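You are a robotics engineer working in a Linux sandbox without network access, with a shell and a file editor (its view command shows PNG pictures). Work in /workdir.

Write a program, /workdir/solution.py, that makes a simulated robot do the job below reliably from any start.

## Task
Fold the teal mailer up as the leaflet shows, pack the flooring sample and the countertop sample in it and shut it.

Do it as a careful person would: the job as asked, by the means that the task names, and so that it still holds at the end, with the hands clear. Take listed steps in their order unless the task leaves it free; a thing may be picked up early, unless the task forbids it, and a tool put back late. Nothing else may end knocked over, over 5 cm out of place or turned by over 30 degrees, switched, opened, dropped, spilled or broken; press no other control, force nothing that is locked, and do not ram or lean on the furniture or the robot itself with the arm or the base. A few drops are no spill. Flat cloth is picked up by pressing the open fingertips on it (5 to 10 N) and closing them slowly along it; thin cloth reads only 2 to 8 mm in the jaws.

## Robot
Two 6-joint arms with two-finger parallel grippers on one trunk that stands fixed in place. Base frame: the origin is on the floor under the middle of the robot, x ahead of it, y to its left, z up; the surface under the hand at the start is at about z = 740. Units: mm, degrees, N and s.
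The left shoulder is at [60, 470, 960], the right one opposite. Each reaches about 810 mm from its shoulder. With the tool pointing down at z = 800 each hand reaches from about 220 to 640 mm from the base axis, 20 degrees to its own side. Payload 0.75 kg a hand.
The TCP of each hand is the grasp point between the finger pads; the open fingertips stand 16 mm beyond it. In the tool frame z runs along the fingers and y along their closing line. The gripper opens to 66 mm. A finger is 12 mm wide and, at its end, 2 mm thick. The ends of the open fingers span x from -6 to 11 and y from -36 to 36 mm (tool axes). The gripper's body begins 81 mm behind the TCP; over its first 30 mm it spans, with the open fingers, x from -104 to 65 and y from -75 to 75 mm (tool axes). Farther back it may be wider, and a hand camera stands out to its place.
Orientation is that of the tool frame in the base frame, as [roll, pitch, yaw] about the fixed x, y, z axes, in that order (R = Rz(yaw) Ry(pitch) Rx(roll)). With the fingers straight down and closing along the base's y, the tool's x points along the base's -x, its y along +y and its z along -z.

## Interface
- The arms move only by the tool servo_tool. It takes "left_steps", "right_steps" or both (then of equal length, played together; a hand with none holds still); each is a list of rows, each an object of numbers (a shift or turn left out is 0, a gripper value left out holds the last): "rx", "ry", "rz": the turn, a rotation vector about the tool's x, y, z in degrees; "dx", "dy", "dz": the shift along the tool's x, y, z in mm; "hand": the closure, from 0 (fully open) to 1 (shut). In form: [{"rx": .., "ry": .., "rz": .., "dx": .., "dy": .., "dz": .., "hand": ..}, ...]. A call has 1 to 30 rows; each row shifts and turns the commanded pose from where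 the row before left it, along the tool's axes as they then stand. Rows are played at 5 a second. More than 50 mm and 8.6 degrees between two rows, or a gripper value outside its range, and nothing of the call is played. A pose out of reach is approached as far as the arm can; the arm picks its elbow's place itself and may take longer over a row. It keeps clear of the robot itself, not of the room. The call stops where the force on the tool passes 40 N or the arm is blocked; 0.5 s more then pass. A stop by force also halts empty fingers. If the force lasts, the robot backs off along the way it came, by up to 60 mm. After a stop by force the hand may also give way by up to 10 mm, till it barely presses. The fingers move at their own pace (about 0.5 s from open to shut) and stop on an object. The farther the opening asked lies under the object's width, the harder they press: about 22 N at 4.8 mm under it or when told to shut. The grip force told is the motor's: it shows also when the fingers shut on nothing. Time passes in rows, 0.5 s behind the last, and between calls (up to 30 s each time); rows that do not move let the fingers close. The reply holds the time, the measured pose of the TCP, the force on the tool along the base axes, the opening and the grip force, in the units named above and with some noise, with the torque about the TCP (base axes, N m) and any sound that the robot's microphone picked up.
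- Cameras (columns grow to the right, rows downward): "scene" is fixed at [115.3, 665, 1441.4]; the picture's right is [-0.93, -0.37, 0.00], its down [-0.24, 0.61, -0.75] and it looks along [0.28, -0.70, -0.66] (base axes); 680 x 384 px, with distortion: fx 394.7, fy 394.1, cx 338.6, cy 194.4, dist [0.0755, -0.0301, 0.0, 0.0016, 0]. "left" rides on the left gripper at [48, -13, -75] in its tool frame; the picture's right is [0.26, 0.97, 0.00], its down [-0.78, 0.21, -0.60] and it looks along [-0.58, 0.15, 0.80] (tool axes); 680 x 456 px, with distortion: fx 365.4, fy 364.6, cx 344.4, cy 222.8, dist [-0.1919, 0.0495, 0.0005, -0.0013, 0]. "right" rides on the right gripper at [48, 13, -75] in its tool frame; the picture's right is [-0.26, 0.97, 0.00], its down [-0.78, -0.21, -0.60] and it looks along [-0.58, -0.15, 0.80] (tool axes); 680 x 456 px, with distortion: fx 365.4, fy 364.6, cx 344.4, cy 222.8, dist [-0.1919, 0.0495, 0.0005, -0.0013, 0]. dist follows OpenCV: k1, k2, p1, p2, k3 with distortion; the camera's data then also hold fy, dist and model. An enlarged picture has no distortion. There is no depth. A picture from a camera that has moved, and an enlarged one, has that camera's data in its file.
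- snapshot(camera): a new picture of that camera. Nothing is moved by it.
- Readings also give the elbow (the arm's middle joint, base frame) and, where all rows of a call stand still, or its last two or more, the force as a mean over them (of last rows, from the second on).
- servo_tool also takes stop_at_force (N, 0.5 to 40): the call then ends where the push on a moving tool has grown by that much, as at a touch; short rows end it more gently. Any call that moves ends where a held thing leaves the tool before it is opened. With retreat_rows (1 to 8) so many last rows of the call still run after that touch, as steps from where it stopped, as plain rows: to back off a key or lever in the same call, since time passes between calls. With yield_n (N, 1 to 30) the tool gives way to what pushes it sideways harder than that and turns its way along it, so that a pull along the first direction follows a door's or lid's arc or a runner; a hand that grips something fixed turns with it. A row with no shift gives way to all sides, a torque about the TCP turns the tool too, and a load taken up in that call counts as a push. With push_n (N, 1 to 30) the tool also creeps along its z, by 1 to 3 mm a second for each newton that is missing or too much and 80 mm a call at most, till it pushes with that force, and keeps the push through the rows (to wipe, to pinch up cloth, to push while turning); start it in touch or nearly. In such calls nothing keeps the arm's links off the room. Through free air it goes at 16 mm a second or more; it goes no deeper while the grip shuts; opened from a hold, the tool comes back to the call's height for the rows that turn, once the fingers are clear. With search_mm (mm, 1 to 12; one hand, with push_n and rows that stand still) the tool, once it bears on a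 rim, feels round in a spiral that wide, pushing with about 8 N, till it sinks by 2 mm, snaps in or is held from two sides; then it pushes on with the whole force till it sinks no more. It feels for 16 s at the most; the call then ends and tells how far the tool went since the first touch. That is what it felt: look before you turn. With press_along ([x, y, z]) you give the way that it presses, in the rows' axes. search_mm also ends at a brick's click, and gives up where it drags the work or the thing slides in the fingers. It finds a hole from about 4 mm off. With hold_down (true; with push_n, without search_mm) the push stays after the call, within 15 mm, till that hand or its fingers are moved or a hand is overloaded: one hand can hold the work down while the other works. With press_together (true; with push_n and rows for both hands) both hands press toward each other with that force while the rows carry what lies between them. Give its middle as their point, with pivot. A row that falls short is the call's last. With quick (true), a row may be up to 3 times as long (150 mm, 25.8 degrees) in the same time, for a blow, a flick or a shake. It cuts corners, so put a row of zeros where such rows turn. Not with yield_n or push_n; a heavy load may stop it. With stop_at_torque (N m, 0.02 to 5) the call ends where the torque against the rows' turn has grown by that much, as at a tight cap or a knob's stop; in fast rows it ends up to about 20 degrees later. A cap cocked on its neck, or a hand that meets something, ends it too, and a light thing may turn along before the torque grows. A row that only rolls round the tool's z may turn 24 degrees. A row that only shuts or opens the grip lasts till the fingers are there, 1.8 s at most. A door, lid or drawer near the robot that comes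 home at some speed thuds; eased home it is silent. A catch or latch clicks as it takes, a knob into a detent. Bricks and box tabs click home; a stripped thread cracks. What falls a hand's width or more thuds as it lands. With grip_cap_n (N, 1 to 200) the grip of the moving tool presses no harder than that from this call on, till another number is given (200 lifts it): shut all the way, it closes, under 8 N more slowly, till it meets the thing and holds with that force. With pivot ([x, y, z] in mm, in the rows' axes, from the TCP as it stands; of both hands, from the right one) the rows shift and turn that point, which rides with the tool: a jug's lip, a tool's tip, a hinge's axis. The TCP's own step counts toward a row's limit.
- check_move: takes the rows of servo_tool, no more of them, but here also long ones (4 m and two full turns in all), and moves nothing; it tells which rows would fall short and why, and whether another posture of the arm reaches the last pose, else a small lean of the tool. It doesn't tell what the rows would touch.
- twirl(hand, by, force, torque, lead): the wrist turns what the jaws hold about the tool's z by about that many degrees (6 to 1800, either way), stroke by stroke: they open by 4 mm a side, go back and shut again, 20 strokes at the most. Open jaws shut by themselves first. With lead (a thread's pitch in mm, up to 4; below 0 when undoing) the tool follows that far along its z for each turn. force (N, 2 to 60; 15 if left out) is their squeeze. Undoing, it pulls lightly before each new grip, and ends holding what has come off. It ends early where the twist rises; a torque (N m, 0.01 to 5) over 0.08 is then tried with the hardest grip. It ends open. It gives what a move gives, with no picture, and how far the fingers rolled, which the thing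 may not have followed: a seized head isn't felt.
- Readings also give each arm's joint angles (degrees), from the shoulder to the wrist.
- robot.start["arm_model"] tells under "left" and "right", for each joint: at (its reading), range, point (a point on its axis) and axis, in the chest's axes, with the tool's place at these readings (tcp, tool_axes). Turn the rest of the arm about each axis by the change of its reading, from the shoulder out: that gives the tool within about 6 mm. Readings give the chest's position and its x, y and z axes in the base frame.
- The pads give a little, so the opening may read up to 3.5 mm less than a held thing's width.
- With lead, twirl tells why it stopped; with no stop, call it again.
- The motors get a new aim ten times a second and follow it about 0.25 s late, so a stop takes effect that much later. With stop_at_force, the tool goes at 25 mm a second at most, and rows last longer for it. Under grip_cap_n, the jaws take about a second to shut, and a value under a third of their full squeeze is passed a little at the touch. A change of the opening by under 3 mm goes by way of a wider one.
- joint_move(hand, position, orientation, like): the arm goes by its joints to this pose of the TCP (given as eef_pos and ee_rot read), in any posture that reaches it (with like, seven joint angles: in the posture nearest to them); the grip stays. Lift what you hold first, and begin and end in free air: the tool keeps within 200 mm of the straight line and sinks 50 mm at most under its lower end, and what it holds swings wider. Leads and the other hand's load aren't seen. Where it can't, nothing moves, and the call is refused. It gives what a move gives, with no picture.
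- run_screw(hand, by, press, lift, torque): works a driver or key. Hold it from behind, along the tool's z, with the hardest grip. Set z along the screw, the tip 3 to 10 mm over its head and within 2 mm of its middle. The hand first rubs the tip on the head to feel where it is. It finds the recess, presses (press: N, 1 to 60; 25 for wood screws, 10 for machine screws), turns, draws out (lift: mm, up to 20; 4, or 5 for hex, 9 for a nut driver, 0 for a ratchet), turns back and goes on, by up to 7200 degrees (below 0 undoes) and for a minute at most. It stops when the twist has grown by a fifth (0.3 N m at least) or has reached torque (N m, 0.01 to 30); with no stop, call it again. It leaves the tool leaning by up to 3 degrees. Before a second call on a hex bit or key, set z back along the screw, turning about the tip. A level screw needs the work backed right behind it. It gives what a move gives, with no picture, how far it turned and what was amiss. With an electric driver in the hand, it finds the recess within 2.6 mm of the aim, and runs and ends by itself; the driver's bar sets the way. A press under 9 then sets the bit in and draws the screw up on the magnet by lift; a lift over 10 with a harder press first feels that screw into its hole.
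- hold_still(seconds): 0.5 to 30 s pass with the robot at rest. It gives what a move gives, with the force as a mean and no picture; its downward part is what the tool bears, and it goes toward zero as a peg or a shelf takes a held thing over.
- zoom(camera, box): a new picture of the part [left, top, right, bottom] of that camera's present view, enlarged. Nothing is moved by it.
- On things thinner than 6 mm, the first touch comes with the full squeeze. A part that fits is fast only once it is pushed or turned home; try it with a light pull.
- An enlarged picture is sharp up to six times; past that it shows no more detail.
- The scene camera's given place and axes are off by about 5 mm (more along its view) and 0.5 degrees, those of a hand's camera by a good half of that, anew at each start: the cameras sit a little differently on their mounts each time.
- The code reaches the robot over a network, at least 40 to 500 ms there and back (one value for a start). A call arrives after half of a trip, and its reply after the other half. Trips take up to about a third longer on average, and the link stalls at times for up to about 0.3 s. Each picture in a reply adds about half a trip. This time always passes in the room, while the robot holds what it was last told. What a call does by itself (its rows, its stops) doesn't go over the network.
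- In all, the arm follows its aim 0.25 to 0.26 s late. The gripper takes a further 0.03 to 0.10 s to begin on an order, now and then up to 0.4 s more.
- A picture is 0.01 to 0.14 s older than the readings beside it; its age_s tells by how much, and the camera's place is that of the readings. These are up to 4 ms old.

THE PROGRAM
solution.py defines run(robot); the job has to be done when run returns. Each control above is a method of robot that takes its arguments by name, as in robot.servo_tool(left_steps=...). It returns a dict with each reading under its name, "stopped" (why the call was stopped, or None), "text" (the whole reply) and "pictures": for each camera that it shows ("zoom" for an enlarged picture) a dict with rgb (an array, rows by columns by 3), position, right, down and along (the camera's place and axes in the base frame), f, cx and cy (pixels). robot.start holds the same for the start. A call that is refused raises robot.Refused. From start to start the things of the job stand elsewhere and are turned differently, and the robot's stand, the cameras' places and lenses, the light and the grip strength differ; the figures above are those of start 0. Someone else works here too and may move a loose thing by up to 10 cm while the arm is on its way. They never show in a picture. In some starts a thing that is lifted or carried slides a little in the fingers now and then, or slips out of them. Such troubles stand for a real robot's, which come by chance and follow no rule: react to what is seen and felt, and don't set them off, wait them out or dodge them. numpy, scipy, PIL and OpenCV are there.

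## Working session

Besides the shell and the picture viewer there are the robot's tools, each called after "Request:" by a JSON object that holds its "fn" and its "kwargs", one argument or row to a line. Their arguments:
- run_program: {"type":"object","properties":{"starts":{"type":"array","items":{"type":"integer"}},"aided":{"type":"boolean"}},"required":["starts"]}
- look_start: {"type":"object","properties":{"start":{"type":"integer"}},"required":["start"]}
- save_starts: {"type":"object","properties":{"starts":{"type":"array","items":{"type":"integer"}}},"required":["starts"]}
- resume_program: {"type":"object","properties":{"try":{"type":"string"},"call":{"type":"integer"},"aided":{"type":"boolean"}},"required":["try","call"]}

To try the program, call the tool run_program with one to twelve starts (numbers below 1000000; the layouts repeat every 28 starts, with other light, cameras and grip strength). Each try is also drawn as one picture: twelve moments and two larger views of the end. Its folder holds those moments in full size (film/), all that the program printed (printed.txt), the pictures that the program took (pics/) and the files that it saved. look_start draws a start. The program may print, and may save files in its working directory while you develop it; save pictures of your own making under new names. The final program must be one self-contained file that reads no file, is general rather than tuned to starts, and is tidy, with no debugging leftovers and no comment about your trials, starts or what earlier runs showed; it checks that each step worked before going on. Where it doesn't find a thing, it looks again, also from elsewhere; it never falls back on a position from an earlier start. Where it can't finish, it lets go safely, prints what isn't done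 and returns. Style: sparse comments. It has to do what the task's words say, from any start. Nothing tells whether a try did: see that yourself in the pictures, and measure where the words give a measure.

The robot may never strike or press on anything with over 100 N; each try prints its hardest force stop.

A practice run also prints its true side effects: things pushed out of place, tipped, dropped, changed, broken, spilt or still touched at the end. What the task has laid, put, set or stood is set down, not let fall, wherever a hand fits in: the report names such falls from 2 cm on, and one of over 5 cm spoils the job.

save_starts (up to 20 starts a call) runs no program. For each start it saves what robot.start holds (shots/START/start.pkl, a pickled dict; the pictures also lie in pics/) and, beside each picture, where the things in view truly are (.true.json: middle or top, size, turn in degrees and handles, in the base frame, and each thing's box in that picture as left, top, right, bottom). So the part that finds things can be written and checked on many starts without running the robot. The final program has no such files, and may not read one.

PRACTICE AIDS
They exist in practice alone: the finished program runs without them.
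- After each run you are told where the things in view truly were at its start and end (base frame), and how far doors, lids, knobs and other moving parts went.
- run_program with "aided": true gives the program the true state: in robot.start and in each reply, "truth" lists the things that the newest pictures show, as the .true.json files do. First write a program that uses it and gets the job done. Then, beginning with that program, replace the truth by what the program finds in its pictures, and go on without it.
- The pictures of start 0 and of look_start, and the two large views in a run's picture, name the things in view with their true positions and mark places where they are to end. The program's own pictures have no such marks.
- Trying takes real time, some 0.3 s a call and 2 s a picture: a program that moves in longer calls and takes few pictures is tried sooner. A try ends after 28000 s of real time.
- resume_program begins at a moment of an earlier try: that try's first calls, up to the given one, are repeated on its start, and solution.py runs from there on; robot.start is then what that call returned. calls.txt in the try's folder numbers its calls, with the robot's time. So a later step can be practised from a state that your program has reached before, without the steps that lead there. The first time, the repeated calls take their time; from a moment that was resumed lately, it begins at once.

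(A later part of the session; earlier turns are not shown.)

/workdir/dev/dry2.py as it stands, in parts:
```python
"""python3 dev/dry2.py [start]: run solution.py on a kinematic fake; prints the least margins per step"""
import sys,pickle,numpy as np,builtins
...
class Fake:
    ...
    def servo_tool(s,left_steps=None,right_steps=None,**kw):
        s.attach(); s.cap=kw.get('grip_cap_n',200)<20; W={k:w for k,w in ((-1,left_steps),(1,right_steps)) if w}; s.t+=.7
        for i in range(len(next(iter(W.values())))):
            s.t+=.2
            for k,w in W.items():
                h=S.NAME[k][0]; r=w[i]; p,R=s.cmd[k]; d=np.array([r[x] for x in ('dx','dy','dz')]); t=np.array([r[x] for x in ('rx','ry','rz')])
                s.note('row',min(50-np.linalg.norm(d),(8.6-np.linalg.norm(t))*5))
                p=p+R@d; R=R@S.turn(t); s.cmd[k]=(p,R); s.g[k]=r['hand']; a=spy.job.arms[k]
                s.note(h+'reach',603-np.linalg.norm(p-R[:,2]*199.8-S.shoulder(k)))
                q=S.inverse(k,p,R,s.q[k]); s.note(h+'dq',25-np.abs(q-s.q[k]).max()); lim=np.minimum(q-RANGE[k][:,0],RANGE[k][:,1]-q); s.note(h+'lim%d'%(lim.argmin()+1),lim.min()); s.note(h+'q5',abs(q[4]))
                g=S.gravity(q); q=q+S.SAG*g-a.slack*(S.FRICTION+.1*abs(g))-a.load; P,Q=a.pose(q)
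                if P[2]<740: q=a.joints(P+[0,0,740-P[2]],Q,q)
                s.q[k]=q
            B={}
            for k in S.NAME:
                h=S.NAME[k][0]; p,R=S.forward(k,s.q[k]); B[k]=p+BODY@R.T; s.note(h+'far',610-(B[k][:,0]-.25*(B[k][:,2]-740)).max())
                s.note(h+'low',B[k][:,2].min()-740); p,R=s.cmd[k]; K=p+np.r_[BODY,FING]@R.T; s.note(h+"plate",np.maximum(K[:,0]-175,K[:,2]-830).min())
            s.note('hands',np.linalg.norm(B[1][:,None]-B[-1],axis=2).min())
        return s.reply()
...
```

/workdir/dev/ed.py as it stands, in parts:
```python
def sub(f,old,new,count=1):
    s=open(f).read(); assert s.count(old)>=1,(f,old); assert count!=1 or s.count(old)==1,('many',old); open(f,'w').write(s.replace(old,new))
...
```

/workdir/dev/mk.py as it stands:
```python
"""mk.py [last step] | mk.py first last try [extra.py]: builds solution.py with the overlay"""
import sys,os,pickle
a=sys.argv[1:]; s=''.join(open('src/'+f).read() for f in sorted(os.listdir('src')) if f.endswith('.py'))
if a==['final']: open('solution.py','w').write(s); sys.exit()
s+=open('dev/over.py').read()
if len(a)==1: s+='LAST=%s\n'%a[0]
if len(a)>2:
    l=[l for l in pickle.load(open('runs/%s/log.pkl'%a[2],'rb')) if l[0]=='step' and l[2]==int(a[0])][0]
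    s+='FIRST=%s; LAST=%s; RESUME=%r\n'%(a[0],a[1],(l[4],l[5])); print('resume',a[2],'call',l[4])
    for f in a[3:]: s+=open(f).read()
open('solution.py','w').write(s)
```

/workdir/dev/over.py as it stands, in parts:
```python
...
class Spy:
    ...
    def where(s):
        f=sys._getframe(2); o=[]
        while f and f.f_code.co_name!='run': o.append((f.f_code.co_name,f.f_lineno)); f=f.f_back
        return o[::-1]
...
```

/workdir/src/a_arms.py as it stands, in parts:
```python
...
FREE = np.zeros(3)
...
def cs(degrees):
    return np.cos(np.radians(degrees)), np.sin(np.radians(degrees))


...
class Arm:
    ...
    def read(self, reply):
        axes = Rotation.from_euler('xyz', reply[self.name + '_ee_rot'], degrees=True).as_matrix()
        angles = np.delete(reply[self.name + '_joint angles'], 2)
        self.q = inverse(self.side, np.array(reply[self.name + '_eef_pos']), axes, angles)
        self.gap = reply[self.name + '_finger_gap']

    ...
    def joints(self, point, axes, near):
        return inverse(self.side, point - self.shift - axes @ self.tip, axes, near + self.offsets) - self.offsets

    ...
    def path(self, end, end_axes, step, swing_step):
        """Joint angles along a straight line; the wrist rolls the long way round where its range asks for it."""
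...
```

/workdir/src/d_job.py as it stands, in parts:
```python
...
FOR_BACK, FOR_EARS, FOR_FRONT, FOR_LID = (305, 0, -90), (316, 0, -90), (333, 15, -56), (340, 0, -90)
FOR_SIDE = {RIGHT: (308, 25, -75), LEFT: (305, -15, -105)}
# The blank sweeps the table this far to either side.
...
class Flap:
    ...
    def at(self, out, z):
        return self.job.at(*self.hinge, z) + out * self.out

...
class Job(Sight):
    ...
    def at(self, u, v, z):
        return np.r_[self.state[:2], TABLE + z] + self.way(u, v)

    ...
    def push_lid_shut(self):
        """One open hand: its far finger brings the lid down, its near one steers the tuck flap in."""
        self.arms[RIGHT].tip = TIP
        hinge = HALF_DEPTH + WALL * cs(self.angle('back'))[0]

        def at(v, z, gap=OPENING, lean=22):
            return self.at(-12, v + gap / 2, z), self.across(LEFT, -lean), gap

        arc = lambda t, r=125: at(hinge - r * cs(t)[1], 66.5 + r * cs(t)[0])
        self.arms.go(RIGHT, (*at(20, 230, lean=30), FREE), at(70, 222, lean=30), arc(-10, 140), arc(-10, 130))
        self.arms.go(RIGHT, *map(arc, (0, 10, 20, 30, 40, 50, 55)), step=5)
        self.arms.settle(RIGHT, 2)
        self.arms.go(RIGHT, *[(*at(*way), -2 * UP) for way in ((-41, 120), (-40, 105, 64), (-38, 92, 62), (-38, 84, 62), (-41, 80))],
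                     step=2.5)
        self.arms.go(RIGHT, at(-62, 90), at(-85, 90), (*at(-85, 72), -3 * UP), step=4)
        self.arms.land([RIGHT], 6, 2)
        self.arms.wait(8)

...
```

```bash
cd /workdir && cat dev/ed.py && python3 - <<'E'
s=open('dev/dry2.py').read()
s=s.replace("s.cap=kw.get('grip_cap_n',200)<20;","s.cap=kw.get('grip_cap_n',1 if s.cap else 200)<20;")
s=s.replace("if P[2]<740: q=a.joints(P+[0,0,740-P[2]],Q,q)","H=809 if k<0 and any(w[0]=='hold_rim' for w in spy.where()) else 740\n                if P[2]<H: q=a.joints(P+[0,0,H-P[2]],Q,q)")
open('dev/dry2.py','w').write(s)
E
python3 dev/mk.py && python3 dev/dry2.py
```

```text
def sub(f,old,new,count=1):
    s=open(f).read(); assert s.count(old)>=1,(f,old); assert count!=1 or s.count(old)==1,('many',old); open(f,'w').write(s.replace(old,new))
def between(f,a,b,new):
    s=open(f).read(); i=s.index(a); j=s.index(b,i); open(f,'w').write(s[:i]+new+s[j:])
A='src/a_arms.py'; B='src/b_vision.py'; C='src/c_sight.py'; D='src/d_job.py'
finding the mailer ..25 75s 
making room ..29 15s 
right back ear ..85 89s hands=28@fold:1079 rlim2=11@pry:1052
left back ear ..131 72s hands=28@fold:1079 llim2=11@pry:1052
front wall ..184 105s lq5=12@press_on:938 hands=29@fold:1077
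right front ear ..201 55s rplate=11@sweep_front_ear:1128 lplate=10@hold_front:996
left front ear ..212 38s rplate=10@hold_front:996 lplate=11@sweep_front_ear:1128
prying the right side flap ..237 36s 
prying the left side flap ..262 36s 
back wall ..278 39s rplate=10@hold_front:996 lplate=3@raise_back_wall:1181 llim2=11@haul_back_wall:1166
leaning the lid back ..283 24s rreach=20@lean_lid_back:1201 lplate=5@lean_lid_back:1200
right side wall ..303 79s lplate=12@ease_back_wall:1189 hands=14@roll_side:1246
left side wall ..333 105s lplate=14@hold_upright:1001 hands=15@roll_side:1246
packing the samples ..376 77s 
tuck flap ..391 50s 
right wing ..403 41s 
left wing ..415 41s 
shutting the lid ..446 60s rreach=5@push_lid_shut:1513
real 19 t 1034
```

```bash
cd /workdir && python3 - <<'E'
import sys; sys.path.insert(0,'dev')
from ed import *
sub(D,"arc = lambda t, r=125: at(hinge - r * cs(t)[1], 66.5 + r * cs(t)[0])","arc = lambda t, r=125: at(hinge - r * cs(t)[1], 66.5 + r * cs(t)[0], lean=np.interp(t, (0, 40), (31, 22)))")
sub(D,"(*at(20, 230, lean=30), FREE), at(70, 222, lean=30)","(*at(20, 230, lean=31), FREE), at(70, 222, lean=31)")
sub(D,"RIGHT: (308, 25, -75)","RIGHT: (313, 25, -75)")
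E
python3 dev/mk.py && python3 dev/dry2.py | tail -10; python3 dev/lg.py '079_start4' s | tail -30; python3 dev/mk.py 17 17 079_start4
```

```text
back wall ..278 39s rplate=10@hold_front:996 lplate=8@raise_back_wall:1181 llim2=10@haul_back_wall:1164
leaning the lid back ..283 24s rreach=17@lean_lid_back:1201 lplate=10@lean_lid_back:1200
right side wall ..303 79s lplate=17@ease_back_wall:1189 hands=14@roll_side:1246
left side wall ..333 105s lplate=19@hold_upright:1001 hands=15@roll_side:1246
packing the samples ..376 77s 
tuck flap ..391 50s 
right wing ..403 41s 
left wing ..415 41s 
shutting the lid ..446 59s 
real 15 t 1034
== 079_start4
1 t0 M?  -> [0 finding the mailer]
53 t89 M339,38,741/-89/0  -> [1 making room]
   56 floor >find_sample 427,-334,99 true 428,-337,99 1 0.00
   60 count >find_sample 330,351,55 true 332,350,54 1 0.00
64 t138 M339,38,741/-89/0  -> [2 right back ear]
131 t244 M310,5,742/-88/0 Rbe=103 -> [3 left back ear]
186 t336 M315,0,742/-91/0 Lbe=103 -> [4 front wall]
   251 fold_front>fold  stopped in row 15 (left hand): the force on the tool passed 
   253 !! an arm was stopped: stopped in row 15 (left hand): the force on the tool passed its limit  fold_front>fold>halt>sync
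307 t566 M336,12,741/-56/0 f=90 Rfe=-32 Lfe=-32 Lbe=92 -> [5 right front ear]
342 t641 M317,-3,742/-89/0 Rfe=101 -> [6 left front ear]
360 t686 M318,-5,742/-90/0 Lfe=101 -> [7 prying the right side flap]
393 t735 M318,5,742/-90/0 Ri=10 -> [8 prying the left side flap]
426 t785 M319,-3,742/-90/0 Li=10 -> [9 back wall]
456 t844 M305,20,741/-75/0 b=92 Lbe=90 -> [10 leaning the lid back]
464 t868 M305,20,741/-75/0 l=-35 t=-2 -> [11 right side wall]
   489 fold_right_side>fold_side>roll_side click, click 
498 t966 M299,19,742/-77/0 b=88 Rfe=90 Rbe=90 Ro=90 Rr=93 Ri=86 Lbe=92 -> [12 left side wall]
   544 fold_left_side>fold_side>roll_side click, click 
563 t1136 M342,-2,741/-90/0 b=85 Rr=91 Ri=88 Lfe=90 Lbe=90 Lo=90 Lr=91 Li=88 -> [13 packing the samples]
   565 floor pack>grasp 427,-333,99 true 428,-337,99 1 0.00
   584 count pack>grasp 329,350,55 true 332,350,54 1 0.00
604 t1214 M340,-2,741/-90/0 l=-34 -> [14 tuck flap]
619 t1254 M341,-7,741/-90/0 l=-7 t=63 -> [15 right wing]
638 t1304 M338,-5,741/-89/0 l=-4 Rw=101 -> [16 left wing]
657 t1352 M337,-5,741/-89/0 Lw=101 -> [17 shutting the lid]
   691 !! could not shut the lid shut>done>look
resume 079_start4 call 654
```

```bash
cd /workdir && python3 dev/mk.py
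```

```text
(no output)
```

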